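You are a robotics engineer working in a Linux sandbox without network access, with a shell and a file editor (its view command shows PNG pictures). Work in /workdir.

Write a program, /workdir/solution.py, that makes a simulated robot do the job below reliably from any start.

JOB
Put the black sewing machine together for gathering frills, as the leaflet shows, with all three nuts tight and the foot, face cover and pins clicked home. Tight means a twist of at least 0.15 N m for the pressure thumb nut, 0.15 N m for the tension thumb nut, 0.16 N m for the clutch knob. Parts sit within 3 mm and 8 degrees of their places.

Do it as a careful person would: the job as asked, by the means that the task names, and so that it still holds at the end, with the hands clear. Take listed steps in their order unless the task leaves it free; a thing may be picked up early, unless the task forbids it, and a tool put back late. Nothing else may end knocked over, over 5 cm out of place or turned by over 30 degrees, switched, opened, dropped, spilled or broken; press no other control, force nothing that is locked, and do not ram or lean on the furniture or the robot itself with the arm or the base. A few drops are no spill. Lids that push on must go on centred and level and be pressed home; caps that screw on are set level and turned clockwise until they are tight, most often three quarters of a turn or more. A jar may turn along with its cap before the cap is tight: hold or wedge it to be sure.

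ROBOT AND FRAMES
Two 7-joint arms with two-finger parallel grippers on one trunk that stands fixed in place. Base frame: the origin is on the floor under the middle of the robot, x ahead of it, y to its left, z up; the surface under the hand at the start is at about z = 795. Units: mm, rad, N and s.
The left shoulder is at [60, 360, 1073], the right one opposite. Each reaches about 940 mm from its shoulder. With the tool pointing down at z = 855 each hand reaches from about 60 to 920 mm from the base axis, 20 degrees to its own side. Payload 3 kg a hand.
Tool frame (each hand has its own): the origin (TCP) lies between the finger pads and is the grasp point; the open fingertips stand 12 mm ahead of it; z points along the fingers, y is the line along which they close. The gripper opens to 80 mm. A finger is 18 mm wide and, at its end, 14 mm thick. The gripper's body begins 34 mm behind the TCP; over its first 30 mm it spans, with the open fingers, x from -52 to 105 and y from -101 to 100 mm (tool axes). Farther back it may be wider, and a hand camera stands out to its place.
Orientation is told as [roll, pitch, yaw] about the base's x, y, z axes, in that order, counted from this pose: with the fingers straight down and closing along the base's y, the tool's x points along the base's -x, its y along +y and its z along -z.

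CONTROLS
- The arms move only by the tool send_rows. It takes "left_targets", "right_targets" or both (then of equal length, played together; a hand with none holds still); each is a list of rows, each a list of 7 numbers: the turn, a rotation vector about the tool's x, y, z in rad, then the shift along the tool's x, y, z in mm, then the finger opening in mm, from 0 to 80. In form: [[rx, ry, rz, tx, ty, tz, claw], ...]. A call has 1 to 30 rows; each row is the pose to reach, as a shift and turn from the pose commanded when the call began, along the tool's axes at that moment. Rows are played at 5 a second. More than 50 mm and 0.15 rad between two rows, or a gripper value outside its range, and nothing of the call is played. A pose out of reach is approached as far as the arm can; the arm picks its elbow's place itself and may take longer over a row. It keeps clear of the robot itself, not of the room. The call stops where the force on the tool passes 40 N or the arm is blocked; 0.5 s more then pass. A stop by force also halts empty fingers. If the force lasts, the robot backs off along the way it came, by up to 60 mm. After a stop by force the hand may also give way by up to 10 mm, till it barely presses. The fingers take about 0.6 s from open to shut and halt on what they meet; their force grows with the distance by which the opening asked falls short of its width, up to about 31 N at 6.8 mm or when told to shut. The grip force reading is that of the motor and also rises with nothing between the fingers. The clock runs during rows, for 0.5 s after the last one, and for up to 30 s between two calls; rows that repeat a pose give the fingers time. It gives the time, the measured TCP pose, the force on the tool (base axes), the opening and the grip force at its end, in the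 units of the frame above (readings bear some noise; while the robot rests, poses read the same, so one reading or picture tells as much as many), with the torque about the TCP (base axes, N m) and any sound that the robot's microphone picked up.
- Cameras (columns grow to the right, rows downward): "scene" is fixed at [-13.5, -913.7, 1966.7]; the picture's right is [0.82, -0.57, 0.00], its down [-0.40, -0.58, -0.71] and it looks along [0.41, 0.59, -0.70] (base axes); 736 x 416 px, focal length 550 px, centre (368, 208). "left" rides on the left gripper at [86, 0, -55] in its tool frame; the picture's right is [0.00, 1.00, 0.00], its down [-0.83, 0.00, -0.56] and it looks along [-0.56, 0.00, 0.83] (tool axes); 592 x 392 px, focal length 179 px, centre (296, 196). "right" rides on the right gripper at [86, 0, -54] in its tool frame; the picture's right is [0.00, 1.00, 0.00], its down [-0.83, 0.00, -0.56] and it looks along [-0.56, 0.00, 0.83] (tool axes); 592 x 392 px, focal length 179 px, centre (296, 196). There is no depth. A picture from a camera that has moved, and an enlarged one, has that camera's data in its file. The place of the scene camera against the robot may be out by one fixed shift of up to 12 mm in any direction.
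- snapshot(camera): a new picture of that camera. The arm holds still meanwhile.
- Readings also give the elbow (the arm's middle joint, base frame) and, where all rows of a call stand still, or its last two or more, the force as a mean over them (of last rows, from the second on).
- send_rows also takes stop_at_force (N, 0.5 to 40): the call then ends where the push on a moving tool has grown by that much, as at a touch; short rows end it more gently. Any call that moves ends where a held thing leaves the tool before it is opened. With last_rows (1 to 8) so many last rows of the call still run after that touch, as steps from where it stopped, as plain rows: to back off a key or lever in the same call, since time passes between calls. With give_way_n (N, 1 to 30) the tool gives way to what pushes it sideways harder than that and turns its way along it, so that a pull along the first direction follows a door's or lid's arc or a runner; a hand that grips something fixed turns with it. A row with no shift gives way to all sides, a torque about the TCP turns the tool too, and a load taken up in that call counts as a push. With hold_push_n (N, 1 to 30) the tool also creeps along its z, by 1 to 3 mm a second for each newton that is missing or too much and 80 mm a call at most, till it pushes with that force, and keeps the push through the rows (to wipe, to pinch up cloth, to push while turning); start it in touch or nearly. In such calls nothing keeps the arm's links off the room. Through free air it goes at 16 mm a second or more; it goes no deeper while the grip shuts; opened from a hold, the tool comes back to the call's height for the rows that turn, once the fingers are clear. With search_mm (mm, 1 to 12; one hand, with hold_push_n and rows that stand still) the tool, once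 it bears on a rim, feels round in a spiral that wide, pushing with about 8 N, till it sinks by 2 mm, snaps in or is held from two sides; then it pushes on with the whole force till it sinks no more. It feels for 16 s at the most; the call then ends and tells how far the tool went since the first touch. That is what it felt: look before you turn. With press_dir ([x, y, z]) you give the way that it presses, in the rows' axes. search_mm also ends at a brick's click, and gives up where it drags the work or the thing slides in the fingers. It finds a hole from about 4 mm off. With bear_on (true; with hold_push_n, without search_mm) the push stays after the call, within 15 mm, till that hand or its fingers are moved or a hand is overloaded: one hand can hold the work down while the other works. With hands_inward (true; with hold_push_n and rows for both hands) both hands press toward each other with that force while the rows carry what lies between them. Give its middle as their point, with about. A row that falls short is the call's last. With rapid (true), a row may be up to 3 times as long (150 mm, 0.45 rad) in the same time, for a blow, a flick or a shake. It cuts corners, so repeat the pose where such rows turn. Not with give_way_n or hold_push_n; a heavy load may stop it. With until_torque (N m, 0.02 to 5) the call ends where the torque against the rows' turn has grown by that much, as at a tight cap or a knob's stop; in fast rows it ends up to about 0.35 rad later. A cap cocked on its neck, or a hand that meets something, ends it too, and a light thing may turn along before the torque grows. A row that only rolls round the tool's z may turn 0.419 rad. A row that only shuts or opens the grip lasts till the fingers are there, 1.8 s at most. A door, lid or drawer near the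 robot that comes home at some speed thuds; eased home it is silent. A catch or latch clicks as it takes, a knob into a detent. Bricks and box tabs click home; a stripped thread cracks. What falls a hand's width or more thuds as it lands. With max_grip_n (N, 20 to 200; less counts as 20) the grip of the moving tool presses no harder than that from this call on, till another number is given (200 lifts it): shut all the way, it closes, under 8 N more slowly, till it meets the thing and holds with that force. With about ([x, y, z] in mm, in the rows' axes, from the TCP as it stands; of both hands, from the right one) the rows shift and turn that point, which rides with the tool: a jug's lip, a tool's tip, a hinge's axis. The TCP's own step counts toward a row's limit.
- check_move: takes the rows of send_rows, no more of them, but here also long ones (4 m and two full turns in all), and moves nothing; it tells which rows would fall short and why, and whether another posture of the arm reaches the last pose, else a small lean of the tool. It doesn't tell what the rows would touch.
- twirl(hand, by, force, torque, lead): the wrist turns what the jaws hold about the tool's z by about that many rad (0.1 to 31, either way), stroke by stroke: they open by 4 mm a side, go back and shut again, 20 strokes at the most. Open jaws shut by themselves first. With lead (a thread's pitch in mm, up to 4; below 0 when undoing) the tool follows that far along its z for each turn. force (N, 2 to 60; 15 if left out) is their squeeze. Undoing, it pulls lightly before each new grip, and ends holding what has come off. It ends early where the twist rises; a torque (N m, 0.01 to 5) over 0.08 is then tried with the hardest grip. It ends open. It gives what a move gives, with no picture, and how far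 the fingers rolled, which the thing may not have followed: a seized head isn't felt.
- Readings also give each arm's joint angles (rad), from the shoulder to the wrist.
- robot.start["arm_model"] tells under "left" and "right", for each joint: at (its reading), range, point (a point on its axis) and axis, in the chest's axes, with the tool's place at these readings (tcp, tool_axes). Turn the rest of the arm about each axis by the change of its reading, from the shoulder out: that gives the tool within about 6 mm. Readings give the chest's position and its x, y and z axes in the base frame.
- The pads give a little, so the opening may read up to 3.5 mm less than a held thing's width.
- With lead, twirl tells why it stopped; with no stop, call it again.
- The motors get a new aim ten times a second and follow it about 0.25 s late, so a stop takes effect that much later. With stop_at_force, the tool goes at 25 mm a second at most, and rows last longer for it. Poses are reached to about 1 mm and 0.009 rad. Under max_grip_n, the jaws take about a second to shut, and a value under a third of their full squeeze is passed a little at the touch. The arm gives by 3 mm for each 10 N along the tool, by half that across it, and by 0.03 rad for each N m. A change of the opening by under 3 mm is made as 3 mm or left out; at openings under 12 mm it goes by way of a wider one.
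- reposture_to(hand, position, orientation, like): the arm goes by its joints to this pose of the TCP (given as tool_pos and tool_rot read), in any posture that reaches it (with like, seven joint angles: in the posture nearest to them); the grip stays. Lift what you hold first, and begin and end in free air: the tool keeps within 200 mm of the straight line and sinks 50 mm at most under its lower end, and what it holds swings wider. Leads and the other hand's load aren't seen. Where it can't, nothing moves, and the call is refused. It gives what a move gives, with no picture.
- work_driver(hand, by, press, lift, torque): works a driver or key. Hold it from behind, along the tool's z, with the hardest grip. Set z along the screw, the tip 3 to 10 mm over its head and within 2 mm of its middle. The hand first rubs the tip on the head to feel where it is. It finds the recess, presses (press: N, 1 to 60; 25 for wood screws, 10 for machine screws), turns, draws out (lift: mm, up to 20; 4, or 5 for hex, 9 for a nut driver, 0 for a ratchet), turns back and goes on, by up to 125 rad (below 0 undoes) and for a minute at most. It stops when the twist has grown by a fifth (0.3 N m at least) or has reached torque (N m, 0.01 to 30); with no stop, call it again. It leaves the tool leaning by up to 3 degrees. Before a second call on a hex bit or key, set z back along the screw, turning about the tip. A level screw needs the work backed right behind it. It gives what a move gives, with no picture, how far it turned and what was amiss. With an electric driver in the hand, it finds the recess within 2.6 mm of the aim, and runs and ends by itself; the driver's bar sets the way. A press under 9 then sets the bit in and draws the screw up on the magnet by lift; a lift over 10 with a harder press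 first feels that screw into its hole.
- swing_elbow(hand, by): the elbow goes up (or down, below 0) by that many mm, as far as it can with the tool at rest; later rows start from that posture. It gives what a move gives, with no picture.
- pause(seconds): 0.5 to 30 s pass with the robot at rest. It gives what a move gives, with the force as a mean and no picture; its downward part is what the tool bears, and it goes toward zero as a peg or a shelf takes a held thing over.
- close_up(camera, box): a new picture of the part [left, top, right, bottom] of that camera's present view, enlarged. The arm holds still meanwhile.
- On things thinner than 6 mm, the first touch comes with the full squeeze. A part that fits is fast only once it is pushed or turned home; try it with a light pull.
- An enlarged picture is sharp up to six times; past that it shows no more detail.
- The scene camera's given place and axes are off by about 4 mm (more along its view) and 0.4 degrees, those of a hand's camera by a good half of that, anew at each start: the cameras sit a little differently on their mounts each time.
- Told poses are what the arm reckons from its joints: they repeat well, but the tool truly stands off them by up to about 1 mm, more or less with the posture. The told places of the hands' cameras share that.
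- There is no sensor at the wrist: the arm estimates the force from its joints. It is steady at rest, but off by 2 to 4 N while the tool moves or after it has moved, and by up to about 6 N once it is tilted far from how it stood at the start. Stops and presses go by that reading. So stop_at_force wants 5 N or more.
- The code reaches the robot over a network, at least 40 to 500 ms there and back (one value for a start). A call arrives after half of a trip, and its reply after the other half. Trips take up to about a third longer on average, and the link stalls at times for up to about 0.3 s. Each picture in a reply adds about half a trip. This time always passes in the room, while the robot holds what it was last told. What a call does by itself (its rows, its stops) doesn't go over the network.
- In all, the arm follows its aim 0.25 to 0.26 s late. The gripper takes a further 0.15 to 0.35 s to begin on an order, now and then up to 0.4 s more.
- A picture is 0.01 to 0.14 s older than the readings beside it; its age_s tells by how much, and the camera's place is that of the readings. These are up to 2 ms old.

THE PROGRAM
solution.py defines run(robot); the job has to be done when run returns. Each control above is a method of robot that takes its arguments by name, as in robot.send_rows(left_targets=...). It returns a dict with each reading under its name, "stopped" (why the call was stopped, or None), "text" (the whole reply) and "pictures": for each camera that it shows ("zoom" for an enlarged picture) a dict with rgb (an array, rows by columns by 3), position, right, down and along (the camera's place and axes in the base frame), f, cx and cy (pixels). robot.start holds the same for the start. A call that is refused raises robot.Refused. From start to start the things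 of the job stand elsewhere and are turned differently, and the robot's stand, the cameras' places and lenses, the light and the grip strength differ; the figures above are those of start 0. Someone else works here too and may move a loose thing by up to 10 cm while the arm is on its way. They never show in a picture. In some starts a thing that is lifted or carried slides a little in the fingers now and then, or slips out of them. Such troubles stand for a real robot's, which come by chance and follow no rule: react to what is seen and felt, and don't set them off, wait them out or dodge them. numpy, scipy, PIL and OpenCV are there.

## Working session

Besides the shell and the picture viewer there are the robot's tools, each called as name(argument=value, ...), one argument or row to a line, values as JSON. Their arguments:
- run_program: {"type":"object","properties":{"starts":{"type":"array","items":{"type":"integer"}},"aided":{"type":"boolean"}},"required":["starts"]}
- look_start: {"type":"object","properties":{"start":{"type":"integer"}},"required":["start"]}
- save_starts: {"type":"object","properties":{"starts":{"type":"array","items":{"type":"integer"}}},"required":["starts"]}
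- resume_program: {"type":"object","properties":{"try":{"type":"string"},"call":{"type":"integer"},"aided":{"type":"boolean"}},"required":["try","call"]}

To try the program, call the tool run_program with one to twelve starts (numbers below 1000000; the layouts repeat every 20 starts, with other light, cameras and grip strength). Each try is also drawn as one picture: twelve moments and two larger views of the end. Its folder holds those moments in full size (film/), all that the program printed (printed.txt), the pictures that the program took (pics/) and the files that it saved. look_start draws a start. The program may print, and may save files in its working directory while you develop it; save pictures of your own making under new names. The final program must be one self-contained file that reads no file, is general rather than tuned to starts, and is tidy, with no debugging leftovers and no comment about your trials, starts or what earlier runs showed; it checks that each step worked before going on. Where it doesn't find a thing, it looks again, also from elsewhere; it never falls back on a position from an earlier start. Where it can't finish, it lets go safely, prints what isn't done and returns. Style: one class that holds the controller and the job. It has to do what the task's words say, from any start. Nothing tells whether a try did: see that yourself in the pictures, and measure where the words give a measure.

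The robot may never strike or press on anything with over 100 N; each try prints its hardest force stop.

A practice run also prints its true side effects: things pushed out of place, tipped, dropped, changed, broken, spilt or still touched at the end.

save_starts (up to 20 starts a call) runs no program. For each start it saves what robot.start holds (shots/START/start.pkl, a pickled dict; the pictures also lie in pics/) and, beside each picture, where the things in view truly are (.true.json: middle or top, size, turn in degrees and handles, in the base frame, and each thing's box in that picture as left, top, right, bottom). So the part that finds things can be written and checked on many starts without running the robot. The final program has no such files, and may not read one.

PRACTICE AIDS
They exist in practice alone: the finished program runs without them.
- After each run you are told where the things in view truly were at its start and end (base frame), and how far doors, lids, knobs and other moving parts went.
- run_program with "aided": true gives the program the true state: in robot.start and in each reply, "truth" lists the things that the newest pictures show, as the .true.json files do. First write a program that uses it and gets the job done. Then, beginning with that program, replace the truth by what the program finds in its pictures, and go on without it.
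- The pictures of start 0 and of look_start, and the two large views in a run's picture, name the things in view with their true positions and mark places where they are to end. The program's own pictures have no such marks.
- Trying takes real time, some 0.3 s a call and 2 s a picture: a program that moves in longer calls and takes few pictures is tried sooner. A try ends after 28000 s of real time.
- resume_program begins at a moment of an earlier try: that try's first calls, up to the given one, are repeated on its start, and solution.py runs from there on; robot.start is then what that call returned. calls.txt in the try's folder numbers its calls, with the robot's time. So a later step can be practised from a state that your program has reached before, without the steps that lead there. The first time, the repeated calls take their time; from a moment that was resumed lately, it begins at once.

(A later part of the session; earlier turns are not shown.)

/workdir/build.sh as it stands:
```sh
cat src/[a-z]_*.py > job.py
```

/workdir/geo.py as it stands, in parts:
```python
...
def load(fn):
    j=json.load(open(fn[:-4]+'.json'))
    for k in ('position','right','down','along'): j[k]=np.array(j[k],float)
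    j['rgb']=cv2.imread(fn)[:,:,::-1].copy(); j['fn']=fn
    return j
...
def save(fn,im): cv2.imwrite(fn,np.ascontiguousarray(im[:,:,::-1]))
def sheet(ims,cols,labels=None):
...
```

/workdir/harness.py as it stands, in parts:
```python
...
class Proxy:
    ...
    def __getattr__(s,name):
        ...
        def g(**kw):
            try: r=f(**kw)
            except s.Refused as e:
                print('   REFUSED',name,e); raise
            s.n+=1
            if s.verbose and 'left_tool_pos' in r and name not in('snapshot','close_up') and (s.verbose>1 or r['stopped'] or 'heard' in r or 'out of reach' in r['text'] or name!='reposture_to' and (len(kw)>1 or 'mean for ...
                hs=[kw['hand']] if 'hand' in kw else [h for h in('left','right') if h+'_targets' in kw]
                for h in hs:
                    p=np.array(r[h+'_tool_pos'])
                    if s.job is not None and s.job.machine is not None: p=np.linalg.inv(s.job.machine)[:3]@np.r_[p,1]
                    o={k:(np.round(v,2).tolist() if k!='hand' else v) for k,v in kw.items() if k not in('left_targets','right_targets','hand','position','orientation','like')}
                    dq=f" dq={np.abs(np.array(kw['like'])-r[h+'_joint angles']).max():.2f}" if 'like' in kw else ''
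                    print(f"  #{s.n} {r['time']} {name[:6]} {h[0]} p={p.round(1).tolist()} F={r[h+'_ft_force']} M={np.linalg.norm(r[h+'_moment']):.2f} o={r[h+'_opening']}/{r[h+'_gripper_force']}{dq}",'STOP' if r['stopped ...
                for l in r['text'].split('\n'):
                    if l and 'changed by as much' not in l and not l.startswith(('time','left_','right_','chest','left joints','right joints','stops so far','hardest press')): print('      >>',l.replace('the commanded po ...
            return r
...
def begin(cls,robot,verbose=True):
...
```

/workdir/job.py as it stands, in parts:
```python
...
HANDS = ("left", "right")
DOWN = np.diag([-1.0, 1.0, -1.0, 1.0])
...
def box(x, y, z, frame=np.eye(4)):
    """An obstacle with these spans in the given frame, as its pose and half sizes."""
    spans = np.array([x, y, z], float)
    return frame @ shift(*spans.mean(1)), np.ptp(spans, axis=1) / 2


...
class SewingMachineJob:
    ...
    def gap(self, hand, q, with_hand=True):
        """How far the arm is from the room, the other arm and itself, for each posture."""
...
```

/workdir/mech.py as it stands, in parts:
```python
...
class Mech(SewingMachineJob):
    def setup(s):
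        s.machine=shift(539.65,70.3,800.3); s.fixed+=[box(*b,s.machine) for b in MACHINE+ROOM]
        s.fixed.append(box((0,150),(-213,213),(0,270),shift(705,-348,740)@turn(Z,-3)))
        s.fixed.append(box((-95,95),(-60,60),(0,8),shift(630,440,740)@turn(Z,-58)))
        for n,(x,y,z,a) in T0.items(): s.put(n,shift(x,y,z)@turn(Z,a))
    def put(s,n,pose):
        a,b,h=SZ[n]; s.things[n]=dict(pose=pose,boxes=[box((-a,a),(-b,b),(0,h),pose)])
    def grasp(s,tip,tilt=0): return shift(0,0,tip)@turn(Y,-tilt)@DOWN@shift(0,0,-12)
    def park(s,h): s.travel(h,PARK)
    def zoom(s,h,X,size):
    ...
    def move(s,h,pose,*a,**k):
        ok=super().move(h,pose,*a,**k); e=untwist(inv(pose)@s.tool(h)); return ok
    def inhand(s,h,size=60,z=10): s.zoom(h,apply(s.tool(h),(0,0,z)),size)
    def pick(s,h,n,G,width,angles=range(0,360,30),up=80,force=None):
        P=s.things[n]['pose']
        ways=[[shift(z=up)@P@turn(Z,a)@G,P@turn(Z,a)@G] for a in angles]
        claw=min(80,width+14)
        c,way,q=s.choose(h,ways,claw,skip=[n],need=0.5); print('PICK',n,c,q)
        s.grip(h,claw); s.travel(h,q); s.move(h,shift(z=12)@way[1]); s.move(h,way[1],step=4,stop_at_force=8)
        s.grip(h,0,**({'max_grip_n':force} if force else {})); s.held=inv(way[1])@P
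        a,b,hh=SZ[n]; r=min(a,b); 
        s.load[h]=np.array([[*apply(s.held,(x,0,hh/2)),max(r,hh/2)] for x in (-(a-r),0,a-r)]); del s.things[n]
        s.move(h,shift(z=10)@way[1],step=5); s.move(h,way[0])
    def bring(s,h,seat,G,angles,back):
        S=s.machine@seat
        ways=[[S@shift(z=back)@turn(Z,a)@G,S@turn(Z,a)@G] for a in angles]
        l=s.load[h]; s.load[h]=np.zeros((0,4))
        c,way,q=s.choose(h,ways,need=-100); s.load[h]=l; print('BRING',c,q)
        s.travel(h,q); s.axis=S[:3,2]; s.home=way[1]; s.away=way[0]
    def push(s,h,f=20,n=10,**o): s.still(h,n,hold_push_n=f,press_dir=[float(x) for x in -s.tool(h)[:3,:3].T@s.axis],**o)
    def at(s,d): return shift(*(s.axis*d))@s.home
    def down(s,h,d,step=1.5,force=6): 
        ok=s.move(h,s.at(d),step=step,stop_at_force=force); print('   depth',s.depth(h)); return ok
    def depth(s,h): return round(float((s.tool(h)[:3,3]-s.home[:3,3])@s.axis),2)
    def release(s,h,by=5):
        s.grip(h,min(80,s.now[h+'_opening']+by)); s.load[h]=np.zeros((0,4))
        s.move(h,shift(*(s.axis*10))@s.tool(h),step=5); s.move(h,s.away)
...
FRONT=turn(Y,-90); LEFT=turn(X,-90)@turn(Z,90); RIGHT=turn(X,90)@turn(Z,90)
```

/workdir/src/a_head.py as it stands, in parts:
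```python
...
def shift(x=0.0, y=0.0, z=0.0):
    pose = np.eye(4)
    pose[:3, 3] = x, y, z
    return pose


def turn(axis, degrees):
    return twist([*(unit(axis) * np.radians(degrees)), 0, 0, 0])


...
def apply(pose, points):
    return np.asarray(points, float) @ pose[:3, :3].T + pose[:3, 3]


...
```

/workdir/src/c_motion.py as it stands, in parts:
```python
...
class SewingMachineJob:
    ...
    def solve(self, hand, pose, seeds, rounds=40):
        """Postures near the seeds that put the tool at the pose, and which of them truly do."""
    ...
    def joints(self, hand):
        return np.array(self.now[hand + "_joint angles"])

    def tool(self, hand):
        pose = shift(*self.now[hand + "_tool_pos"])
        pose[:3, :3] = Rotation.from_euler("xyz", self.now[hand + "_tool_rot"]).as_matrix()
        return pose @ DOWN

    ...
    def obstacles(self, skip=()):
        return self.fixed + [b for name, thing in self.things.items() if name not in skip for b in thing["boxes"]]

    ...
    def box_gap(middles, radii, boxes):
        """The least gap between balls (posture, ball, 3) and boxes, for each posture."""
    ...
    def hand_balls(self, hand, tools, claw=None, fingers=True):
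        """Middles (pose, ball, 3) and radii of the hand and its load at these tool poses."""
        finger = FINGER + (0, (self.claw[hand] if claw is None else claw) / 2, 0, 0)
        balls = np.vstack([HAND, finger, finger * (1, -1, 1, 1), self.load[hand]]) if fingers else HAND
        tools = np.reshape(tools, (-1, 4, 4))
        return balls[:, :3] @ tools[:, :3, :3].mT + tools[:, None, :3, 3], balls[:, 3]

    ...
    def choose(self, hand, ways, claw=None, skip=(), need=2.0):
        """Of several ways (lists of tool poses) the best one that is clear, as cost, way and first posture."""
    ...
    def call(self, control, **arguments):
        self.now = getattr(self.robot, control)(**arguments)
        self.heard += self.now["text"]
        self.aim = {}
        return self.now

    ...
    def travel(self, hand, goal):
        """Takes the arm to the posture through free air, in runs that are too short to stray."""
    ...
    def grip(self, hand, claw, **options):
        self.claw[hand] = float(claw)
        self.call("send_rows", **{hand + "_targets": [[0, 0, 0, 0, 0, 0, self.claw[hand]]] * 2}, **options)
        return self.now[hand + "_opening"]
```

View /workdir/v/a.png

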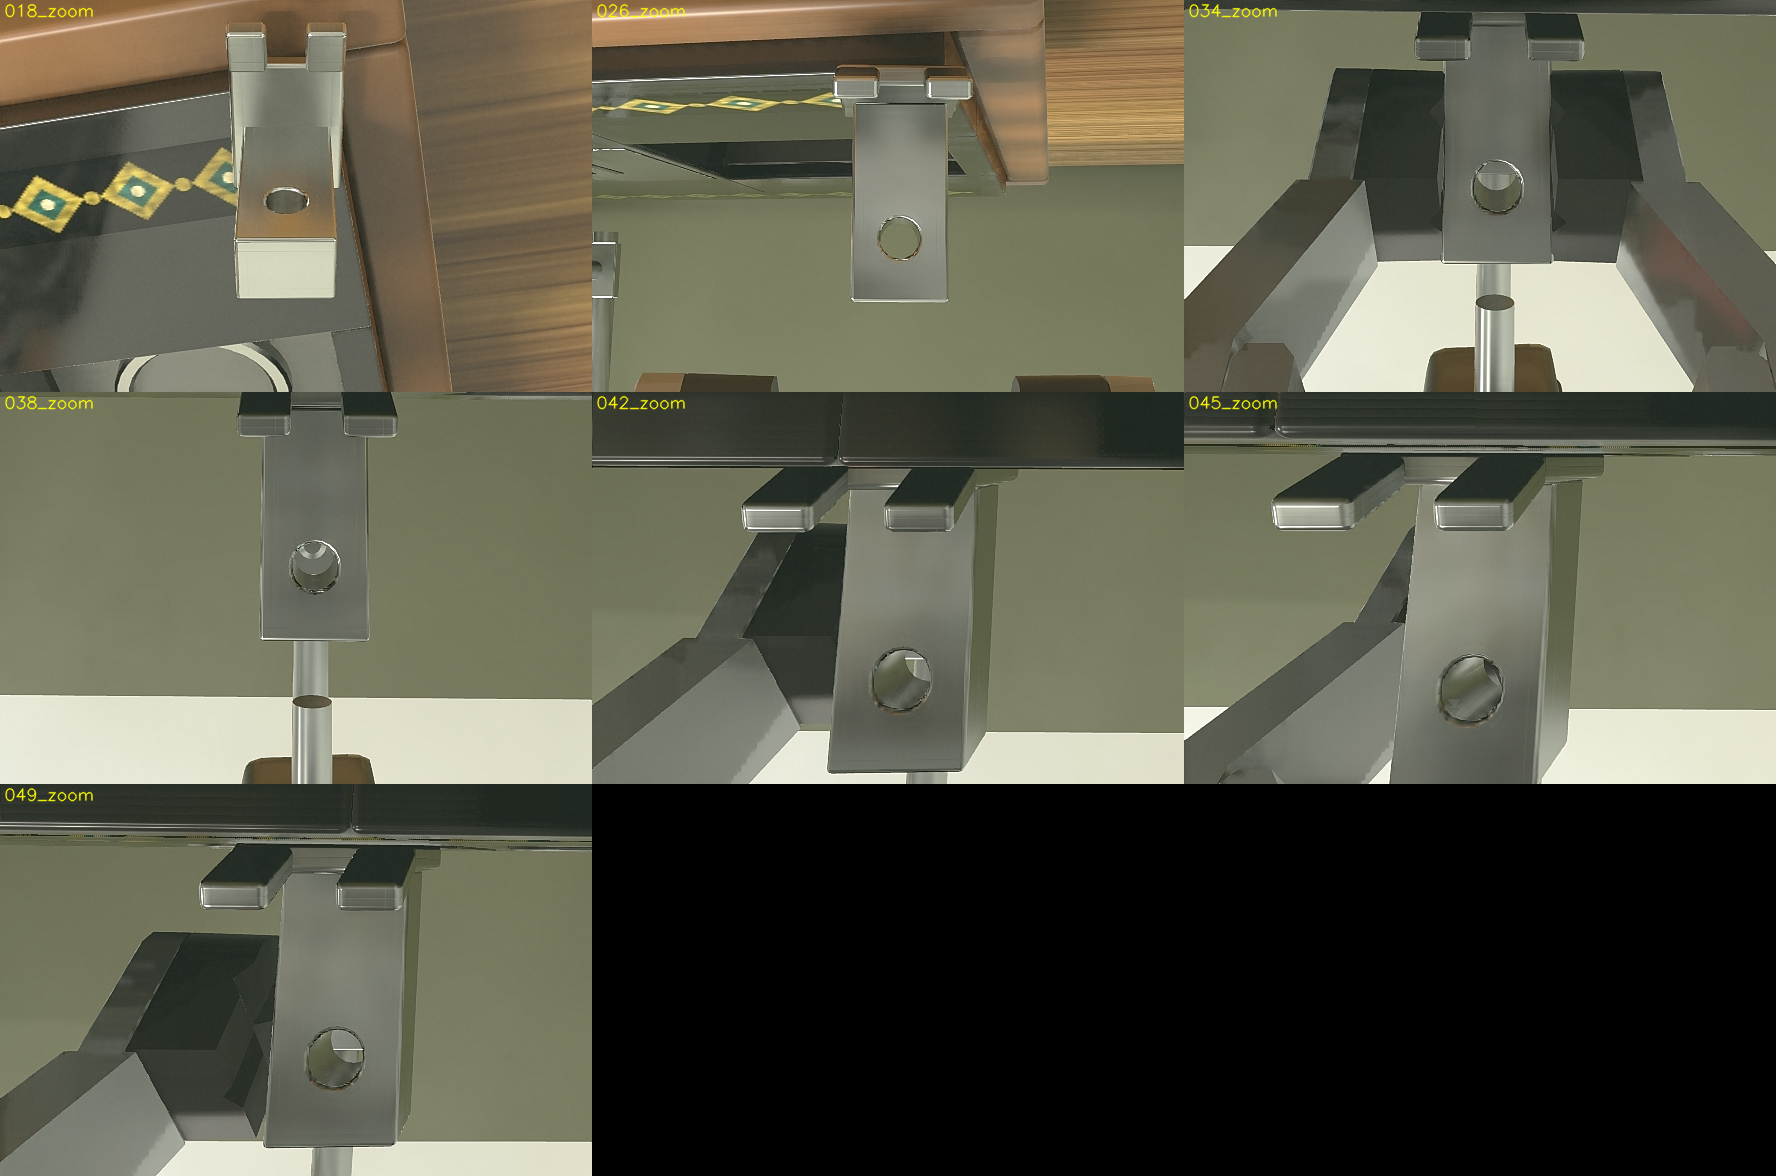

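```bash
cd /workdir; ls runs/015_start0/film runs/015_start40/film; python - <<'E'
from geo import *
import glob
from PIL import Image
fs=sorted(glob.glob('runs/015_start0/film/*'))
im=Image.open(fs[8]); print(im.size, fs[7:9])
fs2=sorted(glob.glob('runs/015_start40/film/*'))
ims=[np.array(Image.open(f).convert('RGB')) for f in fs[7:9]+fs2[4:6]]
save('v/a.png',sheet(ims,2,['a','b','c','d']))
E
```

```text
runs/015_start0/film:
00_0s.png
01_7s.png
02_13s.png
03_19s.png
04_27s.png
05_34s.png
06_39s.png
07_45s.png
08_50s.png
09_59s.png
10_64s.png
11_65s.png

runs/015_start40/film:
00_0s.png
01_7s.png
02_7s.png
03_13s.png
04_13s.png
05_20s.png
06_20s.png
07_27s.png
08_27s.png
09_32s.png
10_32s.png
11_33s.png
(640, 400) ['runs/015_start0/film/07_45s.png', 'runs/015_start0/film/08_50s.png']
```

View /workdir/v/a.png

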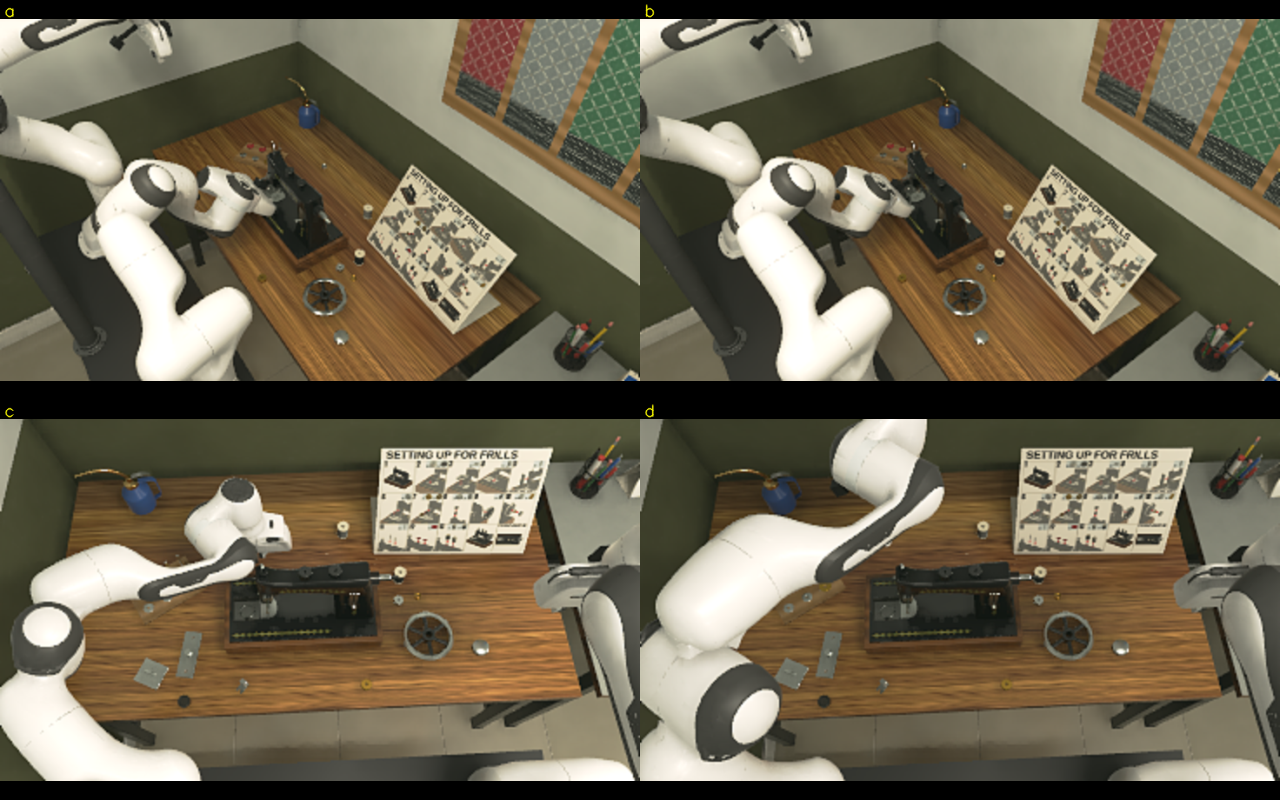

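```bash
cd /workdir; head -c 1500 runs/015_start40/calls.txt; echo; python - <<'E'
import pickle
s=pickle.load(open('shots/0/start.pkl','rb'))
print(s.keys()); print(s['arm_model']['left']['range']); print(s['arm_model']['left']['at'])
import json
print(json.load(open('shots/0/pics/000_scene.true.json')) if 0 else '')
E
cat feas.py; cat geo.py
```

```text
1 2.6 s reposture_to
2 4.5 s send_rows
3 7.4 s reposture_to
4 9.0 s reposture_to
5 10.3 s reposture_to
6 11.3 s send_rows
7 13.2 s send_rows
8 14.6 s send_rows
9 16.4 s send_rows
10 17.3 s send_rows
11 19.7 s reposture_to
12 22.5 s reposture_to
13 23.4 s reposture_to
14 24.1 s send_rows
15 24.4 s close_up
16 26.7 s send_rows
17 28.1 s send_rows
18 29.0 s send_rows
19 29.8 s send_rows
20 29.8 s close_up
21 31.9 s reposture_to
22 33.5 s send_rows

dict_keys(['stopped', 'text', 'time', 'left_tool_pos', 'left_tool_rot', 'left_ft_force', 'left_moment', 'left_opening', 'left_gripper_force', 'left_joint angles', 'left_elbow', 'right_tool_pos', 'right_tool_rot', 'right_ft_force', 'right_moment', 'right_opening', 'right_gripper_force', 'right_joint angles', 'right_elbow', 'chest position', 'chest axes', 'pictures', 'arm_model'])
[[-2.86234, 2.86234], [-1.72788, 1.72788], [-2.86234, 2.86234], [0.10472, 3.03687], [-2.86234, 2.86234], [-0.57596, 3.12414], [-3.64774, 2.07694]]
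[-0.24452, -0.47613, -0.05061, 2.1382, -0.02409, 1.47882, -0.28885]

from job import *
import pickle,time
np.set_printoptions(precision=2,suppress=True,linewidth=170)
M=pickle.load(open('M.pkl','rb')); M[9]=(440,-29,0)
class Fake: pass
def mk(s):
    r=Fake(); r.start=pickle.load(open(f'shots/{s}/start.pkl','rb')); J=SewingMachineJob(r)
    J.machine=shift(M[s][0],M[s][1],800.3); J.fixed+=[box(*b,J.machine) for b in MACHINE+ROOM]
    J.fixed.append(box((0,6),(-213,213),(0,305),J.machine@shift(130,-420,TABLE)@turn(Y,29)))
    return J
def park(J,h):
    for o in HANDS:
        J.now[o+'_joint angles']=[0.0,-0.9,0,2.2,0,1.8,0]
if __name__=='__main__':
    J=mk(0); 
    print('self gap at sim limit',J.gap('right',[-0.468,-1.145,1.625,2.564,2.859,0.628,0.766]), 'leant',J.gap('left',[-1.695, 1.047, 1.206, 2.498, -1.967, 0.646, 0.487]))
    print(J.links('left',[0.0,-0.9,0,2.2,0,1.8,0])[0,7]@J.arms['left']['tool'])
    W={}
    W['case']=('left',shift(0,138,-5)@turn(Z,-135)@turn(Y,20)@DOWN,Z*110)
    W['case2']=('left',shift(0,138,-5)@turn(Z,45)@turn(Y,20)@DOWN,Z*110)
    W['case3']=('left',shift(0,138,-5)@turn(Z,-135)@turn(Y,-20)@DOWN,Z*110)
    W['bobbin']=('left',shift(0,138,-3)@turn(Z,-90)@turn(Y,-20)@DOWN,Z*110)
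    W['foot']=('left',shift(-18,77,24)@turn(Y,-60)@DOWN,-X*60)
    W['footR']=('right',shift(-18,77,24)@turn(Y,-60)@DOWN,-X*60)
    W['face']=('left',shift(0,112,133)@turn(Z,90)@turn(Y,90)@DOWN,Y*70)
    for h in HANDS:
      for roll in (0,90,-90):
        W[f'tension{h[0]}{roll}']=(h,shift(-40,72,118)@turn(Z,180)@turn(Y,90)@DOWN@turn(Z,roll),-X*60)
    W['wheel']=('right',shift(0,-215,147)@turn(Z,-90)@turn(Y,90)@DOWN,-Y*90)
    for h in HANDS:
        W['press'+h[0]]=(h,shift(0,74,220)@DOWN,Z*80)
        W['pin'+h[0]]=(h,shift(0,-83,230)@turn(Z,-90 if h=='left' else 90)@DOWN,Z*110)
    for k,(h,p,d) in W.items():
        out=[]
        for s in range(20):
            J=mk(s); park(J,h); J.claw[h]=30
            P=J.machine@p
            q,c=J.posture(h,[shift(*d)@P,P]); out.append(c)
            if s==0: q0=q; g=J.box_gap(*J.hand_balls(h,P,fingers=False),J.obstacles())
        print(k,g,q0,np.round(out,1))
import json, glob, numpy as np, cv2, pickle
def load(fn):
    j=json.load(open(fn[:-4]+'.json'))
    for k in ('position','right','down','along'): j[k]=np.array(j[k],float)
    j['rgb']=cv2.imread(fn)[:,:,::-1].copy(); j['fn']=fn
    return j
def proj(p,X):
    X=np.asarray(X,float)-p['position']
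    z=X@p['along']
    return np.stack([p['cx']+p['f']*(X@p['right'])/z, p['cy']+p['f']*(X@p['down'])/z],-1)
def ray(p,uv):
    uv=np.asarray(uv,float)
    d=p['along']+((uv[...,:1]-p['cx'])*p['right']+(uv[...,1:]-p['cy'])*p['down'])/p['f']
    return d/np.linalg.norm(d,axis=-1,keepdims=True)
def hit(p,uv,z,n=(0,0,1)):
    n=np.array(n,float); d=ray(p,uv)
    return p['position']+d*((z-p['position']@n)/(d@n))[...,None]
def tri(obs):
    A=np.zeros((3,3)); b=np.zeros(3)
    for p,uv in obs:
        d=ray(p,uv); M=np.eye(3)-np.outer(d,d); A+=M; b+=M@p['position']
    X=np.linalg.solve(A,b)
    return X,[float(np.linalg.norm(np.cross(ray(p,uv),X-p['position']))) for p,uv in obs]
def rect(p,O,ex,ey,W,H,s):
    """plane picture: pixel (i,j) = O+ex*(i-W/2)/s+ey*(j-H/2)/s"""
    i,j=np.meshgrid((np.arange(W)-W/2)/s,(np.arange(H)-H/2)/s)
    X=np.array(O,float)+i[...,None]*np.array(ex,float)+j[...,None]*np.array(ey,float)
    uv=proj(p,X).astype(np.float32)-0.5
    return cv2.remap(p['rgb'],uv[...,0],uv[...,1],cv2.INTER_CUBIC)
def save(fn,im): cv2.imwrite(fn,np.ascontiguousarray(im[:,:,::-1]))
def sheet(ims,cols,labels=None):
    h=max(i.shape[0] for i in ims); w=max(i.shape[1] for i in ims)
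    rows=(len(ims)+cols-1)//cols
    o=np.zeros((rows*h,cols*w,3),np.uint8)
    for k,im in enumerate(ims):
        y,x=k//cols*h,k%cols*w
        if im.ndim==2: im=np.dstack([im]*3)
        o[y:y+im.shape[0],x:x+im.shape[1]]=im
        if labels is not None: cv2.putText(o,str(labels[k]),(x+4,y+16),0,0.55,(255,255,0),1,cv2.LINE_AA)
    return o
def gam(im,g=0.6): return (255*(im/255.)**g).astype(np.uint8)
def grid(p,O,ax,span,s,step=10,g=0.7):
    """ax: two of 'x','y','z' with sign, e.g. ('-y','-z')"""
    E={'x':np.array([1.,0,0]),'y':np.array([0,1.,0]),'z':np.array([0,0,1.])}
    v=[(-1 if a[0]=='-' else 1)*E[a[-1]] for a in ax]; W,H=int(span[0]*s),int(span[1]*s)
    im=gam(rect(p,O,v[0],v[1],W,H,s),g).copy(); O=np.array(O,float)
    for k in (0,1):
        c=O@abs(v[k]); sg=v[k].sum()
        for t in range(int((c-span[k]/2)//step*step),int(c+span[k]/2)+1,step):
            u=int(round((W,H)[k]/2+(t-c)*sg*s))
            if not 0<=u<(W,H)[k]: continue
            if k==0: cv2.putText(im,str(t),(u-10,10),0,0.33,(255,255,0)); im[12:22,max(u,0):u+1]=(255,255,0); im[22::6,max(u,0):u+1]=(0,255,255)
            else: cv2.putText(im,str(t),(0,u-2),0,0.33,(255,255,0)); im[max(u,0):u+1,:26]=(255,255,0); im[max(u,0):u+1,26::6]=(0,255,255)
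    return im
```

```bash
cd /workdir; python - <<'E'
import re
s=open('harness.py').read()
s=s.replace("            s.n+=1\n","            s.n+=1\n            if 'left_tool_pos' in r: pickle.dump((s.n,name,kw,{k:v for k,v in r.items() if k not in('pictures','truth','arm_model')}),open('log.pkl','ab'))\n")
open('harness.py','w').write(s)
s=open('mech.py').read()
s=s.replace("def down(s,h,d,step=1.5,force=6)","def down(s,h,d,step=1.5,force=10)")
s=s.replace("s.fixed.append(box((0,150),(-213,213),(0,270),shift(705,-348,740)@turn(Z,-3)))","s.fixed.append(box((0,6),(-213,213),(0,305),shift(705,-348,740)@turn(Z,-3)@turn(Y,29)))")
s=s.replace("skip=[n],need=0.5); print('PICK',n,c,q)","skip=[n],need=-3); print('PICK',n,c,q)")
open('mech.py','w').write(s)
E
cat > solution.py <<'E'
import sys; sys.path.insert(0,'/workdir')
from mech import *
def run(robot):
  J=begin(Mech,robot,1); J.setup(); h='left'; M=J.machine; k=int(os.getcwd().split('start')[-1])
  J.park('right'); Mp=lambda *p:apply(M,p)
  def screw(h,at,size,n=3):
    for i in range(n):
        r=J.call('twirl',hand=h,by=18.8,force=15,torque=0.25,lead=1.0); print(J.depth(h),r['text'].split('\n')[-4:]); J.zoom(h,at,size)
        if r['stopped'] or r['fingers rolled']<18: break
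    J.claw[h]=J.now[h+'_opening']; J.load[h]=np.zeros((0,4)); J.move(h,shift(*(J.axis*50))@J.tool(h)); J.zoom(h,at,size)
  if k==0:
    J.put('foot',shift(358.3,219.3,740)@turn(Z,-38))
    spot=shift(-76,172,0)@turn(Z,-10)
    G=J.grasp(16,0); J.pick(h,'foot',G,14,angles=(0,)); J.bring(h,spot,G,[0],50)
    J.move(h,J.at(8)); J.down(h,-3); J.release(h,12)
    P=M@spot; h='right'; J.park('left'); J.grip(h,26)
    th=52
    G=shift(-12,0,22)@turn(Y,-th)@DOWN; F=turn(Y,-th)@DOWN@shift(9,47.2,-12)
    c,way,q=J.choose(h,[[P@shift(-30,0,30)@G,P@G,M@shift(-60,77.3,0)@G,M@shift(-10,77.3,0)@G,M@shift(-3,77.3,22)@F]],need=-100); print(c,q,J.box_gap(*J.hand_balls(h,way,fingers=False),J.obstacles()))
    J.travel(h,q)
    J.move(h,way[1],step=10,stop_at_force=10); J.grip(h,0); 
    J.move(h,shift(z=3)@way[1]); J.move(h,shift(z=3)@way[2]); J.move(h,M@shift(-20,77.3,.4)@G); J.zoom(h,Mp(-20,77,30),60)
    J.home=M@shift(-9.5,77.3,.4)@G; J.axis=-X; J.down(h,0,step=1); J.zoom(h,Mp(-10,77,30),60); J.grip(h,22)
    J.move(h,M@shift(-35,77.3,2)@G); J.grip(h,80); J.zoom(h,Mp(-10,77,30),60)
    J.move(h,M@shift(-25,77.3,22)@F); J.home=M@shift(-3,77.3,22)@F
    J.down(h,-3,step=1); J.zoom(h,Mp(-5,77,20),60); J.push(h,26,15); J.move(h,J.at(30)); J.zoom(h,Mp(-5,77,20),60)
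    J.move(h,shift(-60,0,60)@J.tool(h)); J.park(h)
    rs=np.random.default_rng(1)
    for h in HANDS:
      for i in range(7):
        pose=shift(rs.uniform(350,650),(360 if h=='left' else -360)+rs.uniform(-300,100)*(1 if h=='left' else -1),1200)@turn(Z,rs.uniform(-180,180))@turn(Y,rs.choice([0,0,30,80]))@DOWN
        q,good=J.solve(h,pose,rs.uniform(*J.arms[h]['limits'],(60,7))); q=q[good]; q=q[J.gap(h,q)>80] if len(q) else q
        if not len(q): continue
        try: J.travel(h,q[0])
        except Trouble: continue
        J.call('send_rows',**{h+'_targets':[[0]*6+[J.claw[h]]]*5})
        J.move(h,shift(z=-10)@pose,step=1); J.move(h,shift(z=-60)@pose); J.move(h,pose); J.move(h,shift(z=-60)@pose,step=5)
      J.park(h)
  if k==20:
    G=J.grasp(-1)
    for n,x in (('disc1',-30.5),('disc2',-34.5)):
        J.pick(h,n,G,26); J.bring(h,shift(x,72.3,117.7)@FRONT,G,[0,90,180,270],60)
        J.move(h,J.at(38)); J.down(h,-3,step=2.5); J.release(h)
    J.zoom(h,Mp(-45,72,118),60); J.park(h); h='right'
    G=J.grasp(2); J.pick(h,'short',G,16); J.inhand(h); J.bring(h,shift(-38.5,72.3,117.7)@FRONT,G,[0,90,180,270],60)
    J.move(h,J.at(30)); J.zoom(h,Mp(-65,72,118),60); J.down(h,-3,step=2); J.release(h); J.zoom(h,Mp(-45,72,118),60)
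    G=J.grasp(3); J.pick(h,'tnut',G,26); J.bring(h,shift(-50.5,72.3,117.7)@FRONT,G,[0,90,180,270],50)
    J.move(h,J.at(19)); J.down(h,-3,step=1); J.push(h,10,8); screw(h,Mp(-55,72,118),60)
  if k==40:
    J.park('left'); h='right'
    J.put('long',shift(678,174,740)); G=J.grasp(8)
    P=J.things['long']['pose']; h='left'
    ways=[[shift(z=60)@P@turn(Z,a)@J.grasp(8,t),P@turn(Z,a)@J.grasp(8,t)] for a in range(0,360,30) for t in (0,)]
    c,way,q=J.choose(h,ways,27,skip=['long']); print(c,q,J.gap(h,q)); J.grip(h,27); J.travel(h,q)
    q2,_=J.solve(h,shift(z=12)@way[1],q); print(q2,J.gap(h,q2,False)); J.travel(h,q2[0]); J.move(h,way[1],step=4,stop_at_force=10); print(J.joints(h)); J.grip(h,0); J.travel(h,q)
    J.load[h]=np.array([[0,0,10,10.]]); del J.things['long']; J.inhand(h)
    J.bring(h,shift(0,74,203),G,range(0,360,45),60)
    J.move(h,J.at(38)); J.zoom(h,Mp(0,74,235),60); J.down(h,-3,step=2); J.release(h); J.zoom(h,Mp(0,74,220),60); J.park(h); h='right'
    G=J.grasp(3); J.pick(h,'pnut',G,24); J.bring(h,shift(0,74,222),G,range(0,360,45),50)
    J.move(h,J.at(20)); J.zoom(h,Mp(0,74,235),60); J.down(h,-3,step=1); J.push(h,10,8); screw(h,Mp(0,74,230),60)
  if k==60:
    J.park('left'); h='right'
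    G=J.grasp(14); J.pick(h,'wheel',G,33); J.inhand(h,120); J.bring(h,shift(0,-185,147.2)@RIGHT,G,[0,90,180,270],80)
    J.move(h,J.at(52)); J.zoom(h,Mp(0,-235,147),80); J.down(h,-3,step=2); J.release(h); J.zoom(h,Mp(0,-215,147),80)
    G=J.grasp(3); J.pick(h,'knob',G,44); J.bring(h,shift(0,-217,147.2)@RIGHT,G,[0,90,180,270],60)
    J.move(h,J.at(20)); J.zoom(h,Mp(0,-235,147),80); J.down(h,-3,step=1); J.push(h,10,8); screw(h,Mp(0,-225,147),80)
E
sh build.sh
```

```text
(no output)
```

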